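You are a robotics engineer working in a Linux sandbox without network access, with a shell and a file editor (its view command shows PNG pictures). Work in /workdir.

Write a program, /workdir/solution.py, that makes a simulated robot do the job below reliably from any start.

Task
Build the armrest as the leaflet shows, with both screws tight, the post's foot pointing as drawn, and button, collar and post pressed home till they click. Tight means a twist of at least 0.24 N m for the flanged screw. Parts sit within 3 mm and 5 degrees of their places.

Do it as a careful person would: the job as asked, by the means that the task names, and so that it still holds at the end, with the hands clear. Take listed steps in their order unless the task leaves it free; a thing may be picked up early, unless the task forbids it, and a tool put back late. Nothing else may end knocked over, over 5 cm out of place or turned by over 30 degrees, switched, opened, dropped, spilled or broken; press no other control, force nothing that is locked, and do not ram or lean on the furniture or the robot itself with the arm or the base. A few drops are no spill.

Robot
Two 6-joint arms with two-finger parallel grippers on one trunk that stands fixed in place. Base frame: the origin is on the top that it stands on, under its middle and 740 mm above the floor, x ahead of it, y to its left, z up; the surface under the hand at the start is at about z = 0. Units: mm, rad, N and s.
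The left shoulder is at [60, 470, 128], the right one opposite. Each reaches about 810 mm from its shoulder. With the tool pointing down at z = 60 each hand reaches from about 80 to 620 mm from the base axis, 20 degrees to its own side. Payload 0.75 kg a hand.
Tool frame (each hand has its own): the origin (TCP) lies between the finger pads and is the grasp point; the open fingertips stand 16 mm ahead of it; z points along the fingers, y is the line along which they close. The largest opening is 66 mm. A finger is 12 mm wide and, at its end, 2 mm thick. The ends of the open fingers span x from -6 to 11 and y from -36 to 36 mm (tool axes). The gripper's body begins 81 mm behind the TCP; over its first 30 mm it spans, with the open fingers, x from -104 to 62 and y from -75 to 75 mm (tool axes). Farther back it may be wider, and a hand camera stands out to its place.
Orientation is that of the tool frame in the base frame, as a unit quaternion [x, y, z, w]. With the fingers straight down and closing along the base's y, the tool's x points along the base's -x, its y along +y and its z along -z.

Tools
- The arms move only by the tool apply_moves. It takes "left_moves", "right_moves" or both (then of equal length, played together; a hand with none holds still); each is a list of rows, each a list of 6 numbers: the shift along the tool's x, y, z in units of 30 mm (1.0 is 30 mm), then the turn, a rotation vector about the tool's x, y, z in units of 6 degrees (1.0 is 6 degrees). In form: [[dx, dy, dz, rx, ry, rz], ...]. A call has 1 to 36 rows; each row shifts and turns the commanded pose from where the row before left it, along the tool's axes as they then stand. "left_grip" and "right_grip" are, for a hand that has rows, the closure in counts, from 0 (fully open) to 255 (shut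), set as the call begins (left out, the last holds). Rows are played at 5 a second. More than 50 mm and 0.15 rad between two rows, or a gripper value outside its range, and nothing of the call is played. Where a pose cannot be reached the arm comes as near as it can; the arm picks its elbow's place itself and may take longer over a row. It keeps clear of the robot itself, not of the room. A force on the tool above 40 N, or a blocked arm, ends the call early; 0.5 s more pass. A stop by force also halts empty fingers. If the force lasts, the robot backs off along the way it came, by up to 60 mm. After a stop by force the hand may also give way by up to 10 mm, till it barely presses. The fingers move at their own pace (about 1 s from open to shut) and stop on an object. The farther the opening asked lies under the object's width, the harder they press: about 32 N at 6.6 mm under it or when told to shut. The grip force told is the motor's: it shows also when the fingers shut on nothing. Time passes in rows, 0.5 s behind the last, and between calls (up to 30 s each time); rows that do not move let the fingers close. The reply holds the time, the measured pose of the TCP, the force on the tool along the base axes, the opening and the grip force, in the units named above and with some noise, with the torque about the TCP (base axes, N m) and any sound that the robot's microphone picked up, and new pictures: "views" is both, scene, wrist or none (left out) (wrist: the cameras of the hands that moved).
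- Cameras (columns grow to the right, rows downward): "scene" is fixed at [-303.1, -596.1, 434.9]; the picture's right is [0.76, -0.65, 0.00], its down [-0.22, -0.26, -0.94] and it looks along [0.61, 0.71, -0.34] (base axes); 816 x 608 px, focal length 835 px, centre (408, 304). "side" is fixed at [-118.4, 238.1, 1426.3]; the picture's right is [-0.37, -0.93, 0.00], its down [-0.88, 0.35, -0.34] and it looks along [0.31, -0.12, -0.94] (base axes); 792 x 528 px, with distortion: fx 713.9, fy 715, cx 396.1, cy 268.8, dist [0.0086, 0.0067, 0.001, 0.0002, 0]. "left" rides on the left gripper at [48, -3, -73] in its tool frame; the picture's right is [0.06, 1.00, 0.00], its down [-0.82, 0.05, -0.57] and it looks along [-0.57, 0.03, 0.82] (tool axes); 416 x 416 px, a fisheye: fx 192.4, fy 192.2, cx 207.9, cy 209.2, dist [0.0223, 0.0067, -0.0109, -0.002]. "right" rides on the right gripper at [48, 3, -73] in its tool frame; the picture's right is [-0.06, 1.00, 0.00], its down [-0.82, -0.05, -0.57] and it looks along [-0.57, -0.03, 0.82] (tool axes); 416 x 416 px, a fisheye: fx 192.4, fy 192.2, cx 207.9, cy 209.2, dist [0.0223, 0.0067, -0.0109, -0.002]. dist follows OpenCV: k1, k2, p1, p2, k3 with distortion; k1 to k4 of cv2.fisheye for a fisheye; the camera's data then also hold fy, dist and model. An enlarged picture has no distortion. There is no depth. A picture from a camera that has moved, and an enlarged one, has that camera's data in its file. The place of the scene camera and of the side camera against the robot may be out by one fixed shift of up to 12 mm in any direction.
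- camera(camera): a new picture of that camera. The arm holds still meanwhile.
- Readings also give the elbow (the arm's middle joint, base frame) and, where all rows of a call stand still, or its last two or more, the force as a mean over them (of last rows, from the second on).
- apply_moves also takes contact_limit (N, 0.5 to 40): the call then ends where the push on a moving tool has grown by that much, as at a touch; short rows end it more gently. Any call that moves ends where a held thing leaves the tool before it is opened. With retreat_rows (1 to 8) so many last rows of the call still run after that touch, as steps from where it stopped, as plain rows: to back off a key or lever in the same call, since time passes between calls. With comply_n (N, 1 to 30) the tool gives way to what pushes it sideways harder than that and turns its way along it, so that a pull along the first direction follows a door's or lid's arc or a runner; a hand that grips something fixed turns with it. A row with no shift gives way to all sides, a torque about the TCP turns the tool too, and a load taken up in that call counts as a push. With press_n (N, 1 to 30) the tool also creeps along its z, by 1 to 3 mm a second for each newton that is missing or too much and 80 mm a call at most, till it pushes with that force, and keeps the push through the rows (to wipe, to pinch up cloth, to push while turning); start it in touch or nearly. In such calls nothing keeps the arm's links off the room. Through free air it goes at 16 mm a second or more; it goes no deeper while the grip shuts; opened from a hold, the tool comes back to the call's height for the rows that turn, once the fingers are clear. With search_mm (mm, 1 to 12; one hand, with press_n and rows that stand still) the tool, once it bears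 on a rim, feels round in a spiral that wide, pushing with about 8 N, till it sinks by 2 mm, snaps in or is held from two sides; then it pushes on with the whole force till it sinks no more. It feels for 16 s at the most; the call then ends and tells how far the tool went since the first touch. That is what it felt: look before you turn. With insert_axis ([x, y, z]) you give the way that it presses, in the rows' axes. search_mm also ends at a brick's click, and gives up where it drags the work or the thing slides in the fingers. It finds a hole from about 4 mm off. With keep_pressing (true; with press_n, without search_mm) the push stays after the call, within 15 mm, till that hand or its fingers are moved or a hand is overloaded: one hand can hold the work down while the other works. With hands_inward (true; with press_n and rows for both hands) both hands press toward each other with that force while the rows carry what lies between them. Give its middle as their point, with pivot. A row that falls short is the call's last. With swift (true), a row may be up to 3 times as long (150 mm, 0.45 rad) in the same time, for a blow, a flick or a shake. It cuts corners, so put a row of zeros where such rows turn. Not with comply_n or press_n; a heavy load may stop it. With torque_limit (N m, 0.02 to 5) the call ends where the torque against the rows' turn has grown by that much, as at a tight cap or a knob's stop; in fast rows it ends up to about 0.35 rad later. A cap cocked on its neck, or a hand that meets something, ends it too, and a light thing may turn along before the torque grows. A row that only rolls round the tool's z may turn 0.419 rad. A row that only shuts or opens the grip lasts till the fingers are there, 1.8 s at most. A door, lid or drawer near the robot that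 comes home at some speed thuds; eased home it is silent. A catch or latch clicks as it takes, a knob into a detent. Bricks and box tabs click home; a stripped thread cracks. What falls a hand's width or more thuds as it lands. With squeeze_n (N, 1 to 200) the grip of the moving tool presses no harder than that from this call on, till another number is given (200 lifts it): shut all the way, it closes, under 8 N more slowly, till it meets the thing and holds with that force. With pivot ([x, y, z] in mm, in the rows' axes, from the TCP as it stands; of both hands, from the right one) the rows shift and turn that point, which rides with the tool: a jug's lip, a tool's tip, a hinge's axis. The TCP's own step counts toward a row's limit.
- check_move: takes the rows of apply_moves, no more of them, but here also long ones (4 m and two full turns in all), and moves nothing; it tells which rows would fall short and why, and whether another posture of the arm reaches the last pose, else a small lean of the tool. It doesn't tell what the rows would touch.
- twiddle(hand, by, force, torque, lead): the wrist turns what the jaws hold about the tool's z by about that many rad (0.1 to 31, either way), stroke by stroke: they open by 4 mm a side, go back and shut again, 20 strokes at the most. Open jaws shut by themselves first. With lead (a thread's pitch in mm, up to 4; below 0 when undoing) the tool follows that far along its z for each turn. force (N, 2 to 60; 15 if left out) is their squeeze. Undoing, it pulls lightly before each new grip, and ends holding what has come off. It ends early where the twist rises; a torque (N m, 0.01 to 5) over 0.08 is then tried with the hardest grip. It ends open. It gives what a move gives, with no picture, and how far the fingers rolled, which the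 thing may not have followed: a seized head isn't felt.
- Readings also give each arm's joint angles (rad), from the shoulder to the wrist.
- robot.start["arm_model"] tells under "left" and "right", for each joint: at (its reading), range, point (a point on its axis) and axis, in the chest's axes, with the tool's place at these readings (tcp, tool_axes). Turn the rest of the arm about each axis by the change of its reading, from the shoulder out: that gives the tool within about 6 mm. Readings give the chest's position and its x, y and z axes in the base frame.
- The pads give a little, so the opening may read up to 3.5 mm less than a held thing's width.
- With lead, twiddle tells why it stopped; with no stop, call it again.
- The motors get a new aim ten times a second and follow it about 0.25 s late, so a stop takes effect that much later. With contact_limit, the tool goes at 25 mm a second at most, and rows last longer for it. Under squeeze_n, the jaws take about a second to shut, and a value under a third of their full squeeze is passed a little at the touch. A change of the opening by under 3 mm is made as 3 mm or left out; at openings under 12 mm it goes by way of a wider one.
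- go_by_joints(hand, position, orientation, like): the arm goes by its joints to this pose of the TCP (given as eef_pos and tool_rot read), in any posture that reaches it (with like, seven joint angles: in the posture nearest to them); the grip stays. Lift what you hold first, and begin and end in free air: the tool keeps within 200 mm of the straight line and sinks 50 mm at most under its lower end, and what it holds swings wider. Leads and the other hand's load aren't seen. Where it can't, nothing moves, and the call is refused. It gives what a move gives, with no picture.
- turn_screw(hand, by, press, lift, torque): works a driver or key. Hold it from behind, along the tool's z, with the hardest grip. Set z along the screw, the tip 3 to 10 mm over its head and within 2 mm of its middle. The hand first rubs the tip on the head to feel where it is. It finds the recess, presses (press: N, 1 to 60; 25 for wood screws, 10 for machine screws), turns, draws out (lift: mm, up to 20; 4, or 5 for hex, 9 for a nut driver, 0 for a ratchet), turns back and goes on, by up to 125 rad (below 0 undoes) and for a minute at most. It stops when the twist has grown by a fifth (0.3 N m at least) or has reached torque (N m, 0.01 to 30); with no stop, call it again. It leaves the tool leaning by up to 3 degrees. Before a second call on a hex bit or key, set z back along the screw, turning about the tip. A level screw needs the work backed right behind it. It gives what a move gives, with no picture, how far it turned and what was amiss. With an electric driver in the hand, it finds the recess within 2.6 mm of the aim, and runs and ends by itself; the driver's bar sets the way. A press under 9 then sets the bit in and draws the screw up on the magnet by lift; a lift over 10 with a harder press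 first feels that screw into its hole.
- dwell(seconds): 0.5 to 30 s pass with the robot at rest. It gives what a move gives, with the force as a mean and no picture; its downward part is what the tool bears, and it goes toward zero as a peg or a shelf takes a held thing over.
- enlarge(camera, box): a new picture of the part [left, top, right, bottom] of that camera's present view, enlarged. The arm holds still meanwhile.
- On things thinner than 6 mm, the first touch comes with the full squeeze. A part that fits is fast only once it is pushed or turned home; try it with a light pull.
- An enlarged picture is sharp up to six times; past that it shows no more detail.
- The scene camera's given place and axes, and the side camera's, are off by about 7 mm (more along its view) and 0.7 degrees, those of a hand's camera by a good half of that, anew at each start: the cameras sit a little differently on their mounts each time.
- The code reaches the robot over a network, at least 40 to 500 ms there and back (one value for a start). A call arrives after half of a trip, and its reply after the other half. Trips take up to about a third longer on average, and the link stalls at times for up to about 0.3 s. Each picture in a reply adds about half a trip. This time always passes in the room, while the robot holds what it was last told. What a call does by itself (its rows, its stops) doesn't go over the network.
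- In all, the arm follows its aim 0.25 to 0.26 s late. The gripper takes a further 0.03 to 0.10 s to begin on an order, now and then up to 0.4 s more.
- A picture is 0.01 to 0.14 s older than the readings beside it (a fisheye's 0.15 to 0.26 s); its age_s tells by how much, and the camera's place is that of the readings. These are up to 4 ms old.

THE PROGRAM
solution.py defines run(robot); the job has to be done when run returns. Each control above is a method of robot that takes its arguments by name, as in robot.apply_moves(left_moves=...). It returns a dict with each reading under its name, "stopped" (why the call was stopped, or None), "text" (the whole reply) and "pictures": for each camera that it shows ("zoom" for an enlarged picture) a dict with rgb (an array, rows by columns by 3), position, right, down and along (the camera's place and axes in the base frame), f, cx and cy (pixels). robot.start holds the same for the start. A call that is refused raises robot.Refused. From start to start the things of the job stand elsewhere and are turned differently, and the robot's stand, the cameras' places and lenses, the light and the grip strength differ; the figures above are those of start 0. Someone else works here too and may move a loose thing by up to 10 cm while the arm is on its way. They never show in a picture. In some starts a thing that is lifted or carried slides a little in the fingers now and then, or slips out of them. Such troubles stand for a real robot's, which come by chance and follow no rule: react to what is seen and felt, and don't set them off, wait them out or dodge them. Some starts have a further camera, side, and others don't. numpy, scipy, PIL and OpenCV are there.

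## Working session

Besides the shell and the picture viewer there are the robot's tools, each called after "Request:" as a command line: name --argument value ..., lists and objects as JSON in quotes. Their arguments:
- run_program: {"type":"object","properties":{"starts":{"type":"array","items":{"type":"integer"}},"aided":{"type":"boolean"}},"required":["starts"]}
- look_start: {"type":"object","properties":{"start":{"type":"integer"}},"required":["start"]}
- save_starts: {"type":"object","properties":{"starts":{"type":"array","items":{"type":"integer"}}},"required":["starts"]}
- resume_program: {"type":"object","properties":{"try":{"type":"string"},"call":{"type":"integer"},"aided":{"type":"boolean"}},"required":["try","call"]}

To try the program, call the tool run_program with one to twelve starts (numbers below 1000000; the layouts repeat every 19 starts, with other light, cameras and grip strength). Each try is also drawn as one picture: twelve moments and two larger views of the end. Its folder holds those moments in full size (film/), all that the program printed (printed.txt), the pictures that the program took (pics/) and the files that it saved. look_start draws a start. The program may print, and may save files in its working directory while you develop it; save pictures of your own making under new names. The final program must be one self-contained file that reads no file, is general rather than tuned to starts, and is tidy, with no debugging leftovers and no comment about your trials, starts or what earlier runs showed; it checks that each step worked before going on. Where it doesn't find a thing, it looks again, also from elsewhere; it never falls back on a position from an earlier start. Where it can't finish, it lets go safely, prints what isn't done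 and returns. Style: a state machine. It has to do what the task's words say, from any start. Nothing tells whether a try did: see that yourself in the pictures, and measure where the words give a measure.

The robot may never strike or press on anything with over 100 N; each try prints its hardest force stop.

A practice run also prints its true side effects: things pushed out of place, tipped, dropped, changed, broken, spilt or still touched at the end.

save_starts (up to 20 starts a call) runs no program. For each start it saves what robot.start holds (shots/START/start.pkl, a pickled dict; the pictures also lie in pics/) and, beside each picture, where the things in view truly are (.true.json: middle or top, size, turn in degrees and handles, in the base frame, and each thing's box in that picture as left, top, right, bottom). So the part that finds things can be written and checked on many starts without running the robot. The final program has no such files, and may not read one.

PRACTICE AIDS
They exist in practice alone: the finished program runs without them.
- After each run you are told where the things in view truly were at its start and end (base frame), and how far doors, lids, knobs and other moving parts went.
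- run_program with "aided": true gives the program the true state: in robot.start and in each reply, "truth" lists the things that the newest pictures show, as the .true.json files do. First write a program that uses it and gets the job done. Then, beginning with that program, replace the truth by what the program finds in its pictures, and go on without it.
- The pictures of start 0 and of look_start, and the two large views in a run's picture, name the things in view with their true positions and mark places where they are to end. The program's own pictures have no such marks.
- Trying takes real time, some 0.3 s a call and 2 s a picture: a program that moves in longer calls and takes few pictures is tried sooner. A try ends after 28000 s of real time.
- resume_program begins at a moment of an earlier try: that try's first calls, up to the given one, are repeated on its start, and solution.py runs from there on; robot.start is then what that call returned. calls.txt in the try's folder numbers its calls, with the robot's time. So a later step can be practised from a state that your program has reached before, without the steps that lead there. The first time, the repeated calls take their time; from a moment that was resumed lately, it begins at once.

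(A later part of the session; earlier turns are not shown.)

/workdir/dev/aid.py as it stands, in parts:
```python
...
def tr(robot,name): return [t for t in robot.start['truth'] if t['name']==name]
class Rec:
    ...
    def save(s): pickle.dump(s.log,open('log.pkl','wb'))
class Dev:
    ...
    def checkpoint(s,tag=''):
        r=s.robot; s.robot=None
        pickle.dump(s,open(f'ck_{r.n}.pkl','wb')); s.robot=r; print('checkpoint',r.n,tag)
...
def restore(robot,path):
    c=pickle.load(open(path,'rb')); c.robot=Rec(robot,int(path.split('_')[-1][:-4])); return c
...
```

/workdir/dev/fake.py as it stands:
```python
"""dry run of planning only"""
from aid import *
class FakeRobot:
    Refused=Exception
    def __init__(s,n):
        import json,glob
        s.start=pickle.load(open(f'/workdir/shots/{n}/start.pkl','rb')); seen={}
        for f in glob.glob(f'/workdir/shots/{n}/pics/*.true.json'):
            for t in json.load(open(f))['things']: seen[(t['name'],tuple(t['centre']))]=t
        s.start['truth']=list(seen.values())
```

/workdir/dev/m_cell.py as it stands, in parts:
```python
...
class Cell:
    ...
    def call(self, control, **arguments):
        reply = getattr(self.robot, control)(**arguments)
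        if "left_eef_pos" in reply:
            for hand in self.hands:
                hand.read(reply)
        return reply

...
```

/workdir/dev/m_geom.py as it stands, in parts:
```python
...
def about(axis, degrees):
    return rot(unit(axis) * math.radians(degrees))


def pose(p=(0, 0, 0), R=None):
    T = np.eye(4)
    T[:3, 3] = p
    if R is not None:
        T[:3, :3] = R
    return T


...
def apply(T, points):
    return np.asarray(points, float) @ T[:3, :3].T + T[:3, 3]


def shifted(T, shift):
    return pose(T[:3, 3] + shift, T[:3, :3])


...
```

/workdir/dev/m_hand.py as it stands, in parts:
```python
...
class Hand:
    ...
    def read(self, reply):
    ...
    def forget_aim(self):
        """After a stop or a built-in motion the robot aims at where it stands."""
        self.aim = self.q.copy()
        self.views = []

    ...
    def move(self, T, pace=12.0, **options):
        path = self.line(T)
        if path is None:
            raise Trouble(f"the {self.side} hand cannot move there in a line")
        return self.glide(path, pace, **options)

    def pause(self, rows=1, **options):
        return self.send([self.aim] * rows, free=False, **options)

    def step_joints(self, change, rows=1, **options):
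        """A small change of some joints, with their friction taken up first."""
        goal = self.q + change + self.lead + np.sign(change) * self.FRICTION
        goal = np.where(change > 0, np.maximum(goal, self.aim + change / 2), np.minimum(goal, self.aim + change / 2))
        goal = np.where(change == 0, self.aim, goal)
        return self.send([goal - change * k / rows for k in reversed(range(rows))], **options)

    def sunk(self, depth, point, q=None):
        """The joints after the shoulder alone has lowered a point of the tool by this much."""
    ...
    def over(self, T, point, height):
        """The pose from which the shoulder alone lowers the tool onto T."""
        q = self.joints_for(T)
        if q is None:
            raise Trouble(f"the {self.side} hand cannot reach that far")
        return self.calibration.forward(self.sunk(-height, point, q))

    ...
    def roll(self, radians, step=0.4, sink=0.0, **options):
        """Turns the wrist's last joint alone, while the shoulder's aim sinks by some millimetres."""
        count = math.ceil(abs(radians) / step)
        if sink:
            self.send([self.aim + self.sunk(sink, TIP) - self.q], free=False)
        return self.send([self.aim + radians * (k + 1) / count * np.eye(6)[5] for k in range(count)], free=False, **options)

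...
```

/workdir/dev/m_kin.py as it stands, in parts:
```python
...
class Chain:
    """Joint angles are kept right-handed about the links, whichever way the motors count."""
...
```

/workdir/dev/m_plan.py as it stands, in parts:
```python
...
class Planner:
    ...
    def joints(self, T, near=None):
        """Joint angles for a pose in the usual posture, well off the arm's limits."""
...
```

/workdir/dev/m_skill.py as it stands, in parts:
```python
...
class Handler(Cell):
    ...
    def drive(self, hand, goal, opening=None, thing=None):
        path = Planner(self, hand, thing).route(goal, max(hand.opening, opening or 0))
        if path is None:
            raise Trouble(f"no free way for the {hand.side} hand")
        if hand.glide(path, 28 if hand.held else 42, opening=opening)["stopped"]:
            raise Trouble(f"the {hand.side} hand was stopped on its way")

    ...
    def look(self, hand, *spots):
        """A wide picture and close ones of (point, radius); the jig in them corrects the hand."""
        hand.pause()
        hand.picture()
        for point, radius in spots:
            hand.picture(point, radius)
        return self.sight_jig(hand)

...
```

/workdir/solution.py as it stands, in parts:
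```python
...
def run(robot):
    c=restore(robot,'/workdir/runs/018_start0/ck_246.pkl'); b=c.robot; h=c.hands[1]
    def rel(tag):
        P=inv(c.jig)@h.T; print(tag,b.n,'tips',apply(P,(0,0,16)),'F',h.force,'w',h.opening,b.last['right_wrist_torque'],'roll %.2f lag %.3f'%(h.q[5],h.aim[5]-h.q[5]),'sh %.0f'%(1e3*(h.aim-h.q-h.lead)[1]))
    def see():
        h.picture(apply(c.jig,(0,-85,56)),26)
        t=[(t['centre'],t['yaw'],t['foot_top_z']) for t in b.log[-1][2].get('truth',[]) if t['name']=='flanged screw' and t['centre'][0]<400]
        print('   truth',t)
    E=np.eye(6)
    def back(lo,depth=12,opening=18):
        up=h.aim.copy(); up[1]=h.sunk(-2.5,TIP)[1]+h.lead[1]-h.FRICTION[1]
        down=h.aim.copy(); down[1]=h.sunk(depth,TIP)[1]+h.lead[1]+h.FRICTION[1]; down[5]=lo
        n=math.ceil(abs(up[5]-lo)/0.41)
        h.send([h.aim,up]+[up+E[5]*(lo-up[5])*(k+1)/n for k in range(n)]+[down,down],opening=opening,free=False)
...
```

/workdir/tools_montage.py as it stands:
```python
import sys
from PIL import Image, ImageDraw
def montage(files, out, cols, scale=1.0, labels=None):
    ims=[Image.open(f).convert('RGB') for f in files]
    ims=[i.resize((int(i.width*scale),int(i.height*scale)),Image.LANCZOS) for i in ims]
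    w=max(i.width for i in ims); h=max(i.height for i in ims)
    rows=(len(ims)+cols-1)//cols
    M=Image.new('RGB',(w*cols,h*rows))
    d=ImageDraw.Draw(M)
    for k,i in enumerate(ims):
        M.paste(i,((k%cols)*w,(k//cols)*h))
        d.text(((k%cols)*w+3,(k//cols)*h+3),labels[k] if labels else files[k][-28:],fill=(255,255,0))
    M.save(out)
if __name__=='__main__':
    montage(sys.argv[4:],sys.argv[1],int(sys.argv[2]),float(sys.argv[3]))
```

Request:
resume_program --try "018_start0" --call 246 --aided true

```text
start 0: the program ran to its end; ended at 405 s after 66 calls; force stops 0; side effects: ar sleeve is still touched; ar screw1 is still touched; picture: runs/021_start0/film.png
truly, at the start (base frame, mm): backing plate middle [335.0, 240.0, 24.0], turned 0.0 degrees; arm sleeve middle [313.0, 434.0, 50.0], turned 164.0 degrees; button spring middle [269.0, 114.0, 13.0], turned -168.0 degrees; flanged screw middle [470.0, 62.0, 9.0], turned 33.0 degrees; flanged screw middle [369.0, -191.0, 9.0], turned -156.0 degrees; height button middle [323.0, -183.0, 11.0], turned -7.0 degrees; guide collar middle [120.0, -142.0, 9.0], turned 159.0 degrees; arm post middle [483.0, -111.0, 24.0], turned 1.0 degrees; arm pad middle [345.0, 35.0, 31.0], turned -90.0 degrees; cross screwdriver middle [435.0, -284.0, 15.0], turned -24.0 degrees; leaflet middle [629.0, 75.0, 133.0], turned -90.0 degrees
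truly, at the end (base frame, mm): backing plate middle [346.0, 36.0, 39.0], turned -90.0 degrees; arm sleeve middle [346.0, 36.0, 91.0], turned -90.0 degrees; button spring middle [269.0, 114.0, 13.0], turned -168.0 degrees; flanged screw middle [470.0, 62.0, 9.0], turned 33.0 degrees; flanged screw middle [346.0, -49.0, 47.0], turned -177.0 degrees; height button middle [323.0, -183.0, 11.0], turned -7.0 degrees; guide collar middle [120.0, -142.0, 9.0], turned 159.0 degrees; arm post middle [483.0, -111.0, 24.0], turned 1.0 degrees; arm pad middle [346.0, 36.0, 31.0], turned -90.0 degrees; cross screwdriver middle [435.0, -284.0, 15.0], turned -24.0 degrees; leaflet middle [629.0, 75.0, 133.0], turned -90.0 degrees; insulating tape middle [635.0, 515.0, 10.0], turned -90.0 degrees
51.99] F [-1.8 -2.1 10.6] w 9.5 [-0.19, 0.06, 0.09] roll -1.02 lag 0.038 sh 39
step 290 tips [  0.96 -83.91  51.92] F [-0.6 -2.4 12.1] w 9.5 [-0.16, 0.06, 0.1] roll -1.00 lag 0.044 sh 39
step 291 tips [  0.98 -83.82  51.82] F [-0.8 -1.4 13.2] w 9.5 [-0.19, 0.12, 0.13] roll -0.98 lag 0.043 sh 40
step 292 tips [  0.92 -83.74  51.76] F [-1.2 -2.3 12.1] w 9.5 [-0.2, 0.07, 0.11] roll -0.96 lag 0.043 sh 39
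step 293 tips [  0.97 -83.68  51.97] F [-5.9 -8.7  9. ] w 9.5 [0.14, -0.24, 0.09] roll -0.94 lag 0.044 sh 38
step 294 tips [  0.9  -83.67  51.87] F [ 0.4  1.9 16.8] w 9.5 [-0.25, 0.03, 0.16] roll -0.92 lag 0.043 sh 39
step 295 tips [  0.79 -83.05  51.83] F [ 1.4  1.7 14.3] w 9.5 [-0.23, 0.02, 0.23] roll -0.78 lag 0.050 sh 39
step 296 tips [  0.84 -82.71  51.88] F [ 0.4 -1.3 10.4] w 9.8 [-0.14, -0.06, 0.12] roll -0.63 lag 0.047 sh 39
step 297 tips [  1.16 -82.65  52.02] F [-3.6 -5.3  8.4] w 9.5 [0.08, -0.16, 0.12] roll -0.47 lag 0.045 sh 39
step 298 tips [  1.24 -82.75  51.92] F [-0.2 -0.1  9.9] w 9.5 [0.01, -0.07, 0.16] roll -0.33 lag 0.053 sh 39
   truth [([346.0, -49.0, 47.0], -177.0, [38.0, 55.0])]
back 300 tips [  1.64 -83.51  51.07] F [ 0.7 -0.2  8.3] w 26.5 [-0.09, 0.02, -0.02] roll -1.03 lag 0.030 sh 44
closed 301 tips [  0.48 -82.62  50.78] F [-2.5  -3.08  9.97] w 18.5 [0.04, -0.15, -0.01] roll -1.03 lag 0.030 sh 43
step 302 tips [  0.4  -82.59  50.91] F [-2.4 -3.2 10.4] w 18.5 [0.01, -0.13, 0.05] roll -1.01 lag 0.034 sh 43
step 303 tips [  0.37 -82.58  50.88] F [-3.2 -3.3  8.6] w 18.5 [0.02, -0.17, -0.04] roll -1.00 lag 0.037 sh 43
step 304 tips [  0.35 -82.47  50.91] F [-3.7 -3.7 10.1] w 18.2 [0.07, -0.15, 0.01] roll -0.97 lag 0.034 sh 43
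step 305 tips [  0.16 -82.34  50.85] F [-3.3 -2.6  9.5] w 18.2 [0.0, -0.15, 0.01] roll -0.96 lag 0.038 sh 43
step 306 tips [  0.42 -82.23  50.92] F [-3.5 -4.   8.9] w 18.0 [-0.01, -0.1, 0.02] roll -0.94 lag 0.041 sh 42
step 307 tips [  0.4  -82.09  50.79] F [-1.8 -3.1 10.4] w 18.5 [-0.05, -0.11, -0.04] roll -0.92 lag 0.036 sh 42
step 308 tips [  0.57 -81.9   50.75] F [-5.8 -6.4  8.7] w 18.5 [0.18, -0.27, 0.06] roll -0.82 lag 0.040 sh 41
step 309 tips [  0.78 -81.97  50.78] F [-2.4 -3.3  8.6] w 18.0 [0.12, -0.18, 0.02] roll -0.72 lag 0.044 sh 41
step 310 tips [  1.01 -82.03  50.82] F [-2.7 -4.3 10. ] w 18.0 [0.17, -0.19, -0.01] roll -0.62 lag 0.041 sh 41
step 311 tips [  1.2  -81.94  50.87] F [-2.4 -2.1 10.1] w 18.0 [0.12, -0.1, 0.02] roll -0.52 lag 0.041 sh 40
   truth [([346.0, -49.0, 47.0], -177.0, [38.0, 55.0])]
```

```bash
cd /workdir; grep -v "None right joints allow" runs/021_start0/printed.txt | cut -c1-150 | head -34
```

```text
back 247 tips [  0.66 -84.21  52.29] F [-2.  -1.8  5.2] w 18.0 [-0.09, 0.1, 0.0] roll -1.48 lag 0.034 sh 36
step 249 tips [  0.62 -84.15  52.16] F [-6.4 -9.1  6.5] w 9.8 [0.07, -0.07, 0.08] roll -0.69 lag 0.045 sh 34
step 250 tips [  0.44 -83.86  52.08] F [-2.4 -3.2  7.2] w 9.5 [-0.18, 0.11, 0.09] roll 0.11 lag 0.044 sh 34
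   truth [([346.0, -49.0, 47.0], -153.0, [38.0, 56.0])]
back 252 tips [  1.27 -84.06  51.9 ] F [-2.7 -4.5  6.1] w 18.5 [0.0, -0.02, -0.09] roll -1.48 lag 0.027 sh 37
step 254 tips [  0.99 -83.29  51.92] F [-3.3 -3.   6.1] w 9.8 [-0.09, -0.02, 0.13] roll -0.71 lag 0.059 sh 36
step 255 tips [  1.51 -83.16  52.03] F [-4.4 -7.   7.4] w 9.8 [0.07, -0.1, 0.11] roll 0.10 lag 0.052 sh 36
   truth [([346.0, -49.0, 47.0], -177.0, [38.0, 55.0])]
back 257 tips [  1.74 -84.36  51.84] F [-1.1 -2.4  8.8] w 17.8 [-0.08, 0.03, 0.02] roll -1.48 lag 0.027 sh 40
step 259 tips [  0.87 -82.51  51.92] F [0.4 0.3 9.5] w 9.8 [-0.11, 0.06, 0.11] roll -0.71 lag 0.057 sh 39
step 260 tips [  1.82 -82.82  51.87] F [ 0.6  0.2 10.3] w 9.8 [-0.05, 0.06, 0.14] roll 0.10 lag 0.052 sh 39
   truth [([346.0, -49.0, 47.0], -177.0, [38.0, 55.0])]
back 262 tips [  1.06 -83.49  51.88] F [-1.1 -0.7  9.1] w 17.5 [-0.12, 0.09, 0.04] roll -1.48 lag 0.030 sh 41
step 264 tips [  0.82 -81.79  51.96] F [-1.7 -3.1  7.3] w 9.8 [0.03, -0.07, 0.13] roll -0.70 lag 0.052 sh 38
step 265 tips [  2.   -82.56  52.02] F [-1.9 -3.6  9.5] w 9.8 [0.07, -0.13, 0.09] roll 0.10 lag 0.052 sh 38
   truth [([346.0, -49.0, 47.0], -177.0, [38.0, 55.0])]
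back 267 tips [  1.59 -83.77  51.96] F [-6.  -9.3  7.9] w 17.2 [0.17, -0.16, -0.04] roll -1.48 lag 0.030 sh 38
step 269 tips [  0.81 -81.54  51.89] F [-3.6 -5.3  6.3] w 9.8 [0.11, -0.11, 0.13] roll -0.70 lag 0.047 sh 38
step 270 tips [  1.96 -82.52  51.97] F [-0.5 -1.   9.5] w 9.8 [0.04, 0.0, 0.1] roll 0.10 lag 0.054 sh 38
   truth [([346.0, -49.0, 47.0], -177.0, [38.0, 55.0])]
back 272 tips [  1.38 -83.9   51.83] F [-4.3 -8.1 10.2] w 17.2 [0.06, -0.07, -0.05] roll -1.48 lag 0.028 sh 44
step 274 tips [  0.87 -81.76  51.97] F [-0.1  0.2  9.7] w 9.8 [-0.1, 0.07, 0.15] roll -0.70 lag 0.053 sh 40
step 275 tips [  1.52 -83.11  51.67] F [-3.1 -5.   8.7] w 9.8 [0.02, 0.02, 0.08] roll 0.10 lag 0.052 sh 40
   truth [([346.0, -49.0, 47.0], -177.0, [38.0, 55.0])]
back 277 tips [  1.11 -83.64  51.68] F [-3.6 -5.9  7.5] w 17.5 [-0.04, -0.03, -0.02] roll -1.48 lag 0.028 sh 41
step 279 tips [  0.77 -81.56  51.86] F [ 2.   1.9 11.3] w 9.8 [-0.11, 0.09, 0.16] roll -0.71 lag 0.057 sh 38
step 280 tips [  2.26 -82.39  51.98] F [-2.4 -3.   8.8] w 9.8 [0.14, -0.07, 0.08] roll 0.10 lag 0.051 sh 38
   truth [([346.0, -49.0, 47.0], -177.0, [38.0, 55.0])]
back 282 tips [  1.23 -83.71  51.86] F [-4.9 -7.8  8.1] w 17.2 [0.21, -0.15, -0.07] roll -1.48 lag 0.030 sh 42
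step 284 tips [  0.92 -81.98  51.97] F [ 0.1 -0.5  8.7] w 9.8 [-0.11, 0.11, 0.12] roll -0.70 lag 0.054 sh 40
step 285 tips [  1.69 -83.09  51.93] F [-2.2 -3.   8.5] w 9.8 [0.07, -0.07, 0.13] roll 0.09 lag 0.056 sh 40
   truth [([346.0, -49.0, 47.0], -177.0, [38.0, 55.0])]
checkpoint 286 snug
back 287 tips [  1.1  -84.03  52.  ] F [-5.  -6.3  8.4] w 17.5 [0.05, -0.12, -0.08] roll -1.02 lag 0.025 sh 43
```

```bash
cd /workdir; python3 tools_montage.py tmp/m1.png 3 1.4 $(ls runs/021_start0/pics/*zoom.png | tail -3)
```

```text
(no output)
```

View /workdir/tmp/m1.png

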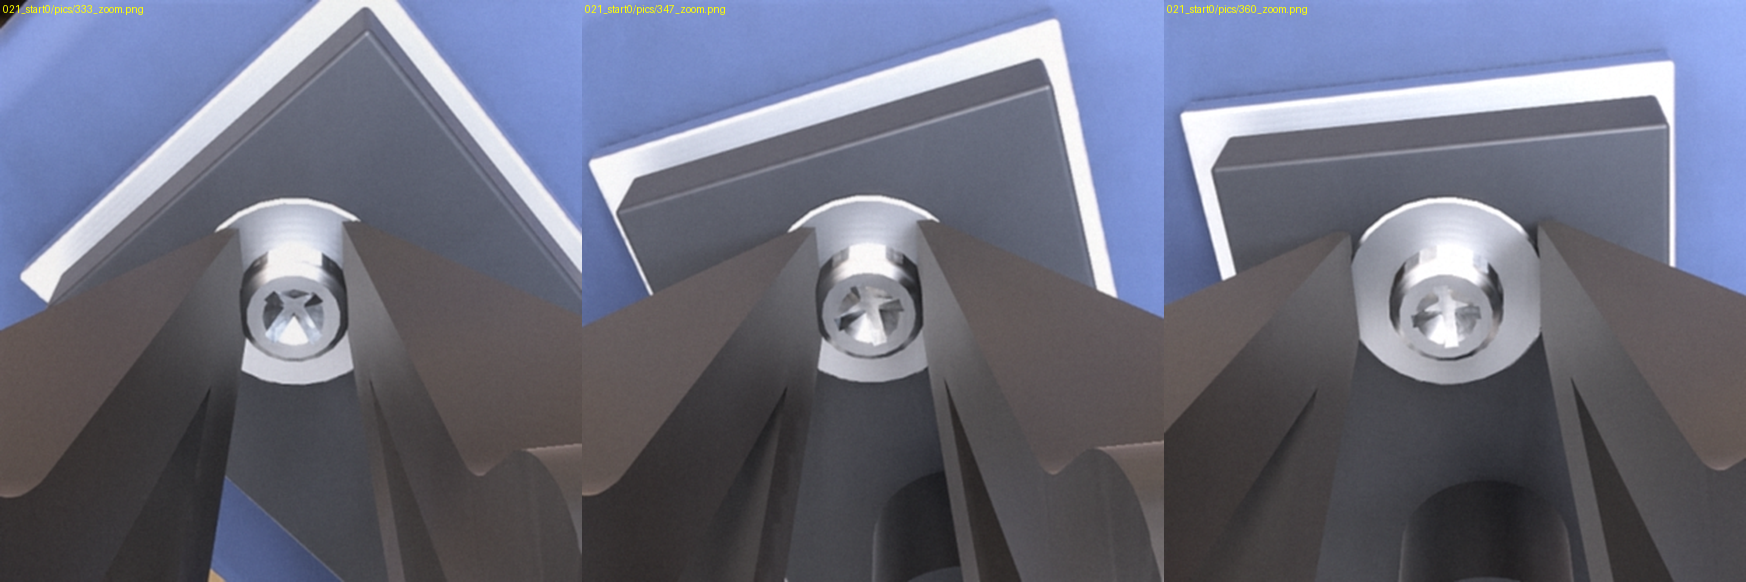

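```bash
cd /workdir; python3 - <<'E'
s=open('solution.py').read()
s=s.replace("018_start0/ck_246","021_start0/ck_286")
i=s.index("    try:")
s=s[:i]+'''    try:
        for op,name in((18,'head'),(27,'flange')):
            for lim,step in((0.1,0.1),(0.2,0.1),(0.3,0.1),(0.3,0.3)):
                back(-1.3,9 if op==18 else 11,op); h.pause(opening=0)
                r=h.roll(1.2,step,torque_limit=lim); rel(f'{name} {lim} {step} {bool(r["stopped"])}')
            see()
        back(-0.8,9,18)
        r=c.call('twiddle',hand='right',by=1.0,torque=0.3,lead=1.0,force=60); print(r['text'][-600:]); h.forget_aim(); rel('tw'); see()
    finally: b.save()
'''
open('solution.py','w').write(s)
E
```

```text
(no output)
```

Request:
resume_program --try "021_start0" --call 286 --aided true

```text
start 0: the program ran to its end; ended at 441 s after 29 calls; force stops 0; side effects: ar screw1 is still touched; picture: runs/022_start0/film.png
truly, at the start (base frame, mm): backing plate middle [335.0, 240.0, 24.0], turned 0.0 degrees; arm sleeve middle [313.0, 434.0, 50.0], turned 164.0 degrees; button spring middle [269.0, 114.0, 13.0], turned -168.0 degrees; flanged screw middle [470.0, 62.0, 9.0], turned 33.0 degrees; flanged screw middle [369.0, -191.0, 9.0], turned -156.0 degrees; height button middle [323.0, -183.0, 11.0], turned -7.0 degrees; guide collar middle [120.0, -142.0, 9.0], turned 159.0 degrees; arm post middle [483.0, -111.0, 24.0], turned 1.0 degrees; arm pad middle [345.0, 35.0, 31.0], turned -90.0 degrees; cross screwdriver middle [435.0, -284.0, 15.0], turned -24.0 degrees; leaflet middle [629.0, 75.0, 133.0], turned -90.0 degrees
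truly, at the end (base frame, mm): backing plate middle [346.0, 36.0, 40.0], turned -90.0 degrees; arm sleeve middle [345.0, 36.0, 92.0], turned -90.0 degrees; button spring middle [269.0, 114.0, 13.0], turned -168.0 degrees; flanged screw middle [470.0, 62.0, 9.0], turned 33.0 degrees; flanged screw middle [346.0, -49.0, 47.0], turned -177.0 degrees; height button middle [323.0, -183.0, 11.0], turned -7.0 degrees; guide collar middle [120.0, -142.0, 9.0], turned 159.0 degrees; arm post middle [483.0, -111.0, 24.0], turned 1.0 degrees; arm pad middle [346.0, 36.0, 31.0], turned -90.0 degrees; cross screwdriver middle [435.0, -284.0, 15.0], turned -24.0 degrees; leaflet middle [629.0, 75.0, 133.0], turned -90.0 degrees; insulating tape middle [635.0, 515.0, 10.0], turned -90.0 degrees
.   4.8] w 9.5 [-0.01, 0.1, 0.13] roll -0.13 lag 0.034 sh 33
  [295 apply_moves] None right joints allow a turn about the tool's z of: [3.142, -2.793]
head 0.3 0.1 False 295 tips [  1.39 -83.16  52.24] F [ 0.6 -0.2  5.4] w 9.5 [-0.04, 0.06, 0.11] roll -0.13 lag 0.033 sh 31
  [298 apply_moves] None right joints allow a turn about the tool's z of: [3.142, -2.793]
head 0.3 0.3 False 298 tips [  1.41 -83.03  52.32] F [-4.4 -6.1  2.4] w 9.5 [0.13, -0.13, 0.13] roll -0.13 lag 0.029 sh 33
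   truth [([346.0, -49.0, 47.0], -177.0, [39.0, 56.0])]
  [302 apply_moves] stopped in row 5 (right hand): the torque grew by the amount asked; the commanded pose is now the measured one right joints allow a turn about the tool's z of: [3.84, -2.094] | stopped in row 5 (right hand): the torque grew by the amount asked; the commanded pose is now the measured one
flange 0.1 0.1 True 302 tips [  0.35 -81.95  52.  ] F [-1.  -1.4  3.4] w 9.5 [0.09, -0.14, -0.11] roll -0.91 lag 0.000 sh 13
  [305 apply_moves] None right joints allow a turn about the tool's z of: [3.142, -2.793]
flange 0.2 0.1 False 305 tips [  2.34 -81.08  52.77] F [-2.5 -3.1  7.3] w 9.0 [0.13, -0.1, 0.16] roll -0.13 lag 0.026 sh 35
  [308 apply_moves] None right joints allow a turn about the tool's z of: [3.142, -2.793]
flange 0.3 0.1 False 308 tips [  1.99 -81.66  52.06] F [-1.4 -2.6  7.2] w 9.5 [0.05, -0.06, 0.13] roll -0.13 lag 0.026 sh 35
  [311 apply_moves] None right joints allow a turn about the tool's z of: [3.142, -2.793]
flange 0.3 0.3 False 311 tips [  1.22 -83.24  50.76] F [-2.2 -3.8  6.6] w 18.0 [-0.09, 0.09, -0.01] roll -0.12 lag 0.022 sh 36
   truth [([346.0, -49.0, 47.0], -177.0, [38.0, 56.0])]
  [314 twiddle] None fingers rolled: 0.995 | strokes: 1
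pper_force: 0.0
left_joint angles: [0.337, -0.281, 0.0, 1.761, -0.049, 1.585, -0.04]
left_elbow: [35.0, 479.0, 432.8]
right_eef_pos: [349.1, -60.4, 70.3]
right_tool_rot: [-0.356, 0.933, 0.004, -0.051]
right_force: [-0.6, -2.3, 2.9]
right_mean force: [-0.47, -3.03, 3.65]
right_wrist_torque: [0.1, -0.06, 0.04]
right_gripper_width: 16.5
right_gripper_force: 0.1
right_joint angles: [0.932, 0.63, 0.0, 1.164, 0.063, 1.429, 0.19]
right_elbow: [193.9, -289.0, 334.9]
chest position: [0.1, 0.3, 128.1]
chest axes: [[1.0, 0.0, 0.0001], [0.0, 1.0, 0.0], [-0.0001, 0.0, 1.0]]
fingers rolled: 0.995
strokes: 1
tw 314 tips [  2.2  -83.7   52.36] F [-0.47 -3.03  3.65] w 16.5 [0.1, -0.06, 0.04] roll 0.19 lag 0.000 sh 13
   truth [([346.0, -49.0, 47.0], -177.0, [39.0, 56.0])]
```

```bash
cd /workdir; grep -v "apply_moves\]" runs/022_start0/printed.txt | cut -c1-250 | head -34
```

```text
head 0.1 0.1 True 289 tips [  0.93 -83.04  52.16] F [-2.4 -2.6  2.4] w 9.5 [0.17, -0.09, -0.13] roll -0.89 lag 0.000 sh 13
head 0.2 0.1 False 292 tips [  1.26 -83.35  52.32] F [-0.3 -1.   4.8] w 9.5 [-0.01, 0.1, 0.13] roll -0.13 lag 0.034 sh 33
head 0.3 0.1 False 295 tips [  1.39 -83.16  52.24] F [ 0.6 -0.2  5.4] w 9.5 [-0.04, 0.06, 0.11] roll -0.13 lag 0.033 sh 31
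head 0.3 0.3 False 298 tips [  1.41 -83.03  52.32] F [-4.4 -6.1  2.4] w 9.5 [0.13, -0.13, 0.13] roll -0.13 lag 0.029 sh 33
   truth [([346.0, -49.0, 47.0], -177.0, [39.0, 56.0])]
flange 0.1 0.1 True 302 tips [  0.35 -81.95  52.  ] F [-1.  -1.4  3.4] w 9.5 [0.09, -0.14, -0.11] roll -0.91 lag 0.000 sh 13
flange 0.2 0.1 False 305 tips [  2.34 -81.08  52.77] F [-2.5 -3.1  7.3] w 9.0 [0.13, -0.1, 0.16] roll -0.13 lag 0.026 sh 35
flange 0.3 0.1 False 308 tips [  1.99 -81.66  52.06] F [-1.4 -2.6  7.2] w 9.5 [0.05, -0.06, 0.13] roll -0.13 lag 0.026 sh 35
flange 0.3 0.3 False 311 tips [  1.22 -83.24  50.76] F [-2.2 -3.8  6.6] w 18.0 [-0.09, 0.09, -0.01] roll -0.12 lag 0.022 sh 36
   truth [([346.0, -49.0, 47.0], -177.0, [38.0, 56.0])]
  [314 twiddle] None fingers rolled: 0.995 | strokes: 1
pper_force: 0.0
left_joint angles: [0.337, -0.281, 0.0, 1.761, -0.049, 1.585, -0.04]
left_elbow: [35.0, 479.0, 432.8]
right_eef_pos: [349.1, -60.4, 70.3]
right_tool_rot: [-0.356, 0.933, 0.004, -0.051]
right_force: [-0.6, -2.3, 2.9]
right_mean force: [-0.47, -3.03, 3.65]
right_wrist_torque: [0.1, -0.06, 0.04]
right_gripper_width: 16.5
right_gripper_force: 0.1
right_joint angles: [0.932, 0.63, 0.0, 1.164, 0.063, 1.429, 0.19]
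right_elbow: [193.9, -289.0, 334.9]
chest position: [0.1, 0.3, 128.1]
chest axes: [[1.0, 0.0, 0.0001], [0.0, 1.0, 0.0], [-0.0001, 0.0, 1.0]]
fingers rolled: 0.995
strokes: 1
tw 314 tips [  2.2  -83.7   52.36] F [-0.47 -3.03  3.65] w 16.5 [0.1, -0.06, 0.04] roll 0.19 lag 0.000 sh 13
   truth [([346.0, -49.0, 47.0], -177.0, [39.0, 56.0])]
```

```bash
cd /workdir
python3 - <<'E'
s=open('solution.py').read()
i=s.index("    try:")
s=s[:i]+'''    def probe(tag,n=5):
        T=[];L=[];F=[]
        for k in range(n):
            h.roll(0.2); T.append(b.last['right_wrist_torque'][2]); L.append(h.aim[5]-h.q[5]); F.append(h.force[2])
        print(tag,'T',T,'mean %.3f lag %.4f Fz %.1f'%(np.mean(T),np.mean(L),np.mean(F)),'w',h.opening,'tips',apply(inv(c.jig)@h.T,(0,0,16)),'sh %.0f'%(1e3*(h.aim-h.q-h.lead)[1]))
    try:
        back(-1.2,-12,15); probe('air')
        for op,shut,name in((15,0,'on flange'),(18,1,'head'),(27,0,'on sleeve'),(27,1,'flange pinch')):
            for depth in (10,20,30):
                back(-1.2,10,op); h.step_joints(h.sunk(depth,TIP)-h.q,free=False) 
                if shut: h.pause(opening=0)
                probe(f'{name} {depth}')
            see()
    finally: b.save()
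'''
open('solution.py','w').write(s)
E
```

```text
(no output)
```

Request:
resume_program --try "021_start0" --call 286 --aided true

```text
start 0: the program ran to its end; ended at 488 s after 100 calls; force stops 1, the hardest at 40 N; side effects: ar screw1 is still touched; picture: runs/023_start0/film.png
truly, at the start (base frame, mm): backing plate middle [335.0, 240.0, 24.0], turned 0.0 degrees; arm sleeve middle [313.0, 434.0, 50.0], turned 164.0 degrees; button spring middle [269.0, 114.0, 13.0], turned -168.0 degrees; flanged screw middle [470.0, 62.0, 9.0], turned 33.0 degrees; flanged screw middle [369.0, -191.0, 9.0], turned -156.0 degrees; height button middle [323.0, -183.0, 11.0], turned -7.0 degrees; guide collar middle [120.0, -142.0, 9.0], turned 159.0 degrees; arm post middle [483.0, -111.0, 24.0], turned 1.0 degrees; arm pad middle [345.0, 35.0, 31.0], turned -90.0 degrees; cross screwdriver middle [435.0, -284.0, 15.0], turned -24.0 degrees; leaflet middle [629.0, 75.0, 133.0], turned -90.0 degrees
truly, at the end (base frame, mm): backing plate middle [345.0, 36.0, 40.0], turned -89.0 degrees; arm sleeve middle [344.0, 36.0, 92.0], turned -89.0 degrees; button spring middle [269.0, 114.0, 13.0], turned -168.0 degrees; flanged screw middle [470.0, 62.0, 9.0], turned 33.0 degrees; flanged screw middle [346.0, -49.0, 47.0], turned -175.0 degrees; height button middle [323.0, -183.0, 11.0], turned -7.0 degrees; guide collar middle [120.0, -142.0, 9.0], turned 159.0 degrees; arm post middle [483.0, -111.0, 24.0], turned 1.0 degrees; arm pad middle [345.0, 36.0, 31.0], turned -89.0 degrees; cross screwdriver middle [435.0, -284.0, 15.0], turned -24.0 degrees; leaflet middle [629.0, 75.0, 133.0], turned -90.0 degrees; insulating tape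 middle [635.0, 515.0, 10.0], turned -90.0 degrees
46 lag 0.0482 Fz 16.7 w 9.5 tips [  1.85 -81.86  51.91] sh 51
head 30 T [0.12, 0.16, 0.17, 0.07, 0.18] mean 0.140 lag 0.0491 Fz 21.5 w 9.5 tips [  1.97 -80.96  51.76] sh 65
   truth [([346.0, -49.0, 47.0], -177.0, [38.0, 55.0])]
on sleeve 10 T [0.05, 0.16, 0.14, 0.2, 0.0] mean 0.110 lag 0.0470 Fz 11.9 w 27.2 tips [ -1.38 -79.05  51.02] sh 47
on sleeve 20 T [0.11, 0.15, 0.21, 0.05, 0.15] mean 0.134 lag 0.0471 Fz 17.2 w 27.5 tips [ -1.63 -79.8   51.15] sh 51
  [360 apply_moves] stopped in row 1 (right hand): the force on the tool passed its limit at 40 N (the readings are from after the stop); the commanded pose is now the measured one right joints allow a turn about the tool's z of: [3.316, -2.618] | stops so far: 1, the hardest at 40 N | stopped in row 1 (right hand): the force on the tool passed its limit at 40 N (the readings are from after the stop); the commanded pose is now the measured one
on sleeve 30 T [0.06, 0.1, 0.1, 0.1, -0.04] mean 0.064 lag 0.0383 Fz 14.9 w 26.5 tips [ -1.14 -76.68  50.85] sh 13
   truth [([346.0, -49.0, 47.0], -177.0, [38.0, 56.0])]
  [367 apply_moves] stopped in row 1 (right hand): the held thing left the tool; the commanded pose is now the measured one right joints allow a turn about the tool's z of: [3.84, -2.269] | stops so far: 1, the hardest at 40 N | stopped in row 1 (right hand): the held thing left the tool; the commanded pose is now the measured one
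flange pinch 10 T [-0.07, -0.09, -0.06, 0.04, 0.03] mean -0.030 lag 0.0067 Fz 5.8 w 0.0 tips [ -2.24 -70.31  52.72] sh 14
  [373 apply_moves] stopped in row 1 (right hand): the held thing left the tool; the commanded pose is now the measured one right joints allow a turn about the tool's z of: [4.014, -1.92] | stops so far: 1, the hardest at 40 N | stopped in row 1 (right hand): the held thing left the tool; the commanded pose is now the measured one
flange pinch 20 T [-0.03, -0.02, 0.05, -0.01, -0.01] mean -0.004 lag 0.0068 Fz 2.0 w 0.0 tips [ -4.43 -70.13  52.59] sh 14
  [381 apply_moves] stopped in row 1 (right hand): the held thing left the tool; the commanded pose is now the measured one right joints allow a turn about the tool's z of: [4.014, -1.92] | stops so far: 1, the hardest at 40 N | stopped in row 1 (right hand): the held thing left the tool; the commanded pose is now the measured one
flange pinch 30 T [-0.05, 0.04, 0.03, -0.01, 0.03] mean 0.008 lag 0.0077 Fz 2.4 w 0.0 tips [ -3.88 -70.1   52.56] sh 14
   truth [([346.0, -49.0, 47.0], -175.0, [39.0, 56.0])]
```

```bash
cd /workdir; cat runs/023_start0/printed.txt | cut -c1-200 | head -8
```

```text
air T [-0.02, 0.05, 0.01, -0.01, 0.01] mean 0.008 lag 0.0397 Fz -0.8 w 14.8 tips [  0.67 -83.48  52.73] sh -3
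on flange 10 T [0.09, 0.06, 0.08, 0.1, 0.08] mean 0.082 lag 0.0426 Fz 8.4 w 14.8 tips [ -0.1  -81.14  51.9 ] sh 40
on flange 20 T [0.09, 0.11, 0.11, 0.09, 0.08] mean 0.096 lag 0.0467 Fz 13.4 w 14.5 tips [  0.74 -80.29  51.86] sh 49
on flange 30 T [0.14, 0.14, 0.15, 0.11, 0.14] mean 0.136 lag 0.0502 Fz 18.3 w 14.5 tips [  1.12 -80.41  51.93] sh 65
   truth [([346.0, -49.0, 47.0], -177.0, [38.0, 55.0])]
head 10 T [0.09, 0.17, 0.1, 0.11, 0.15] mean 0.124 lag 0.0498 Fz 13.5 w 9.5 tips [  1.35 -82.16  51.8 ] sh 49
head 20 T [0.14, 0.2, 0.15, 0.08, 0.16] mean 0.146 lag 0.0482 Fz 16.7 w 9.5 tips [  1.85 -81.86  51.91] sh 51
head 30 T [0.12, 0.16, 0.17, 0.07, 0.18] mean 0.140 lag 0.0491 Fz 21.5 w 9.5 tips [  1.97 -80.96  51.76] sh 65
```

```bash
cd /workdir
python3 - <<'E'
import json,glob,sys
sys.path.insert(0,'dev')
from fake import *
for n in range(19):
    r=FakeRobot(n); p=tr(r,'arm pad')[0]['centre']; d=tr(r,'cross screwdriver')
    print(n,p[:2],[(x['centre'],x['yaw'],x['tilt'],x['size']) for x in d], 'DR %.0f %.0f DL %.0f %.0f'%tuple(math.hypot(p[0]-60,p[1]+s*85-sy) for sy in(-470,470) for s in(-1,1)))
c=Chain(r.start['arm_model']['right'],vec(0,0,128)); print(c.upper,c.fore,c.hand,c.limits)
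E
cat > solution.py <<'E'
import sys; sys.path.insert(0,'/workdir/dev')
from aid import *
def run(robot):
    c=restore(robot,'/workdir/runs/021_start0/ck_286.pkl'); b=c.robot; h=c.hands[1]
    try:
        h.pause(opening=18); h.move(shifted(h.T,25*EZ),6); h.pause(opening=60)
        c.checkpoint('clear')
        D=pose((435,-284,15),about(EZ,-24)); out=[]
        for p,yaw,tilt,spots in(((-50,0,70),0,0,[((-50,0,0),65)]),((-40,10,60),90,0,[((-50,0,0),65),((-90,0,0),25),((-10,0,0),25)]),((70,10,30),90,0,[((50,0,0),65),((95,0,-8),14)])):
            T=pose(apply(D,p),about(EZ,-24+yaw)@DOWN)
            c.drive(h,Planner(c,h).joints(T)); c.look(h,*[(apply(D,s),r) for s,r in spots]); out.append(h.views)
        pickle.dump(out,open('views.pkl','wb'))
    finally: b.save()
E
```

```text
0 [345.0, 35.0] [([435.0, -284.0, 15.0], -24.0, 0, [204.0, 34.0, 31.0])] DR 508 655 DL 593 451
1 [395.0, 35.0] [([447.0, -292.0, 15.0], -13.0, 0, [204.0, 34.0, 31.0])] DR 537 678 DL 619 484
2 [395.0, -15.0] [([360.0, -314.0, 15.0], 15.0, 0, [204.0, 34.0, 31.0])] DR 499 635 DL 661 522
3 [395.0, 35.0] [([293.0, -279.0, 15.0], -8.0, 0, [204.0, 34.0, 31.0])] DR 537 678 DL 619 484
4 [295.0, -15.0] [([229.0, -346.0, 15.0], -38.0, 0, [204.0, 34.0, 31.0])] DR 438 589 DL 617 464
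5 [395.0, -15.0] [([334.0, -333.0, 15.0], -12.0, 0, [204.0, 34.0, 31.0])] DR 499 635 DL 661 522
6 [395.0, -15.0] [([375.0, -325.0, 15.0], -1.0, 1, [204.0, 34.0, 31.0])] DR 499 635 DL 661 522
7 [395.0, -15.0] [([379.0, -355.0, 15.0], 17.0, 0, [204.0, 34.0, 31.0])] DR 499 635 DL 661 522
8 [395.0, -15.0] [([379.0, -345.0, 15.0], -36.0, 0, [204.0, 34.0, 31.0])] DR 499 635 DL 661 522
9 [345.0, 85.0] [([325.0, -226.0, 15.0], -4.0, 0, [204.0, 34.0, 31.0])] DR 550 701 DL 550 414
10 [395.0, -15.0] [([443.0, -296.0, 15.0], -9.0, 0, [204.0, 34.0, 31.0])] DR 499 635 DL 661 522
11 [395.0, -15.0] [([416.0, -344.0, 15.0], 6.0, 0, [204.0, 34.0, 31.0])] DR 499 635 DL 661 522
12 [395.0, -15.0] [([316.0, -358.0, 15.0], 4.0, 0, [204.0, 34.0, 31.0])] DR 499 635 DL 661 522
13 [395.0, -15.0] [([284.0, -300.0, 15.0], 7.0, 0, [204.0, 34.0, 31.0])] DR 499 635 DL 661 522
14 [345.0, 35.0] [([430.0, -302.0, 15.0], 7.0, 0, [204.0, 34.0, 31.0])] DR 508 655 DL 593 451
15 [395.0, 35.0] [([379.0, -281.0, 15.0], 11.0, 0, [204.0, 34.0, 31.0])] DR 537 678 DL 619 484
16 [345.0, 35.0] [([448.0, -235.0, 15.0], 27.0, 0, [204.0, 34.0, 31.0])] DR 508 655 DL 593 451
17 [345.0, 35.0] [([456.0, -301.0, 15.0], 12.0, 0, [204.0, 34.0, 31.0])] DR 508 655 DL 593 451
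18 [395.0, -15.0] [([445.0, -321.0, 15.0], 23.0, 0, [204.0, 34.0, 31.0])] DR 499 635 DL 661 522
305.93636593252523 299.9013504471095 199.71234313381837 [[-3.05  3.05]
 [-1.82  1.22]
 [ 0.03  3.11]
 [-3.05  3.05]
 [-1.83  2.2 ]
 [-3.05  3.05]]
```

Request:
resume_program --try "021_start0" --call 286

```text
start 0: the program ran to its end; ended at 399 s after 18 calls; force stops 0; side effects: none; picture: runs/024_start0/film.png
truly, at the start (base frame, mm): backing plate middle [335.0, 240.0, 24.0], turned 0.0 degrees; arm sleeve middle [313.0, 434.0, 50.0], turned 164.0 degrees; button spring middle [269.0, 114.0, 13.0], turned -168.0 degrees; flanged screw middle [470.0, 62.0, 9.0], turned 33.0 degrees; flanged screw middle [369.0, -191.0, 9.0], turned -156.0 degrees; height button middle [323.0, -183.0, 11.0], turned -7.0 degrees; guide collar middle [120.0, -142.0, 9.0], turned 159.0 degrees; arm post middle [483.0, -111.0, 24.0], turned 1.0 degrees; arm pad middle [345.0, 35.0, 31.0], turned -90.0 degrees; cross screwdriver middle [435.0, -284.0, 15.0], turned -24.0 degrees; leaflet middle [629.0, 75.0, 133.0], turned -90.0 degrees
truly, at the end (base frame, mm): backing plate middle [346.0, 36.0, 40.0], turned -90.0 degrees; arm sleeve middle [346.0, 36.0, 92.0], turned -90.0 degrees; button spring middle [269.0, 114.0, 13.0], turned -168.0 degrees; flanged screw middle [470.0, 62.0, 9.0], turned 33.0 degrees; flanged screw middle [346.0, -49.0, 47.0], turned -177.0 degrees; height button middle [323.0, -183.0, 11.0], turned -7.0 degrees; guide collar middle [120.0, -142.0, 9.0], turned 159.0 degrees; arm post middle [483.0, -111.0, 24.0], turned 1.0 degrees; cross screwdriver middle [435.0, -284.0, 15.0], turned -24.0 degrees; marker pen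 middle [655.0, -405.0, 9.0], turned -105.0 degrees; arm pad middle [346.0, 36.0, 31.0], turned -90.0 degrees; leaflet middle [629.0, 75.0, 133.0], turned -90.0 degrees; insulating tape middle [635.0, 515.0, 10.0], turned -90.0 degrees
checkpoint 289 clear
```

```bash
cd /workdir; python3 tools_montage.py tmp/m1.png 3 1.2 $(ls runs/024_start0/pics/*.png | tail -9)
```

```text
(no output)
```

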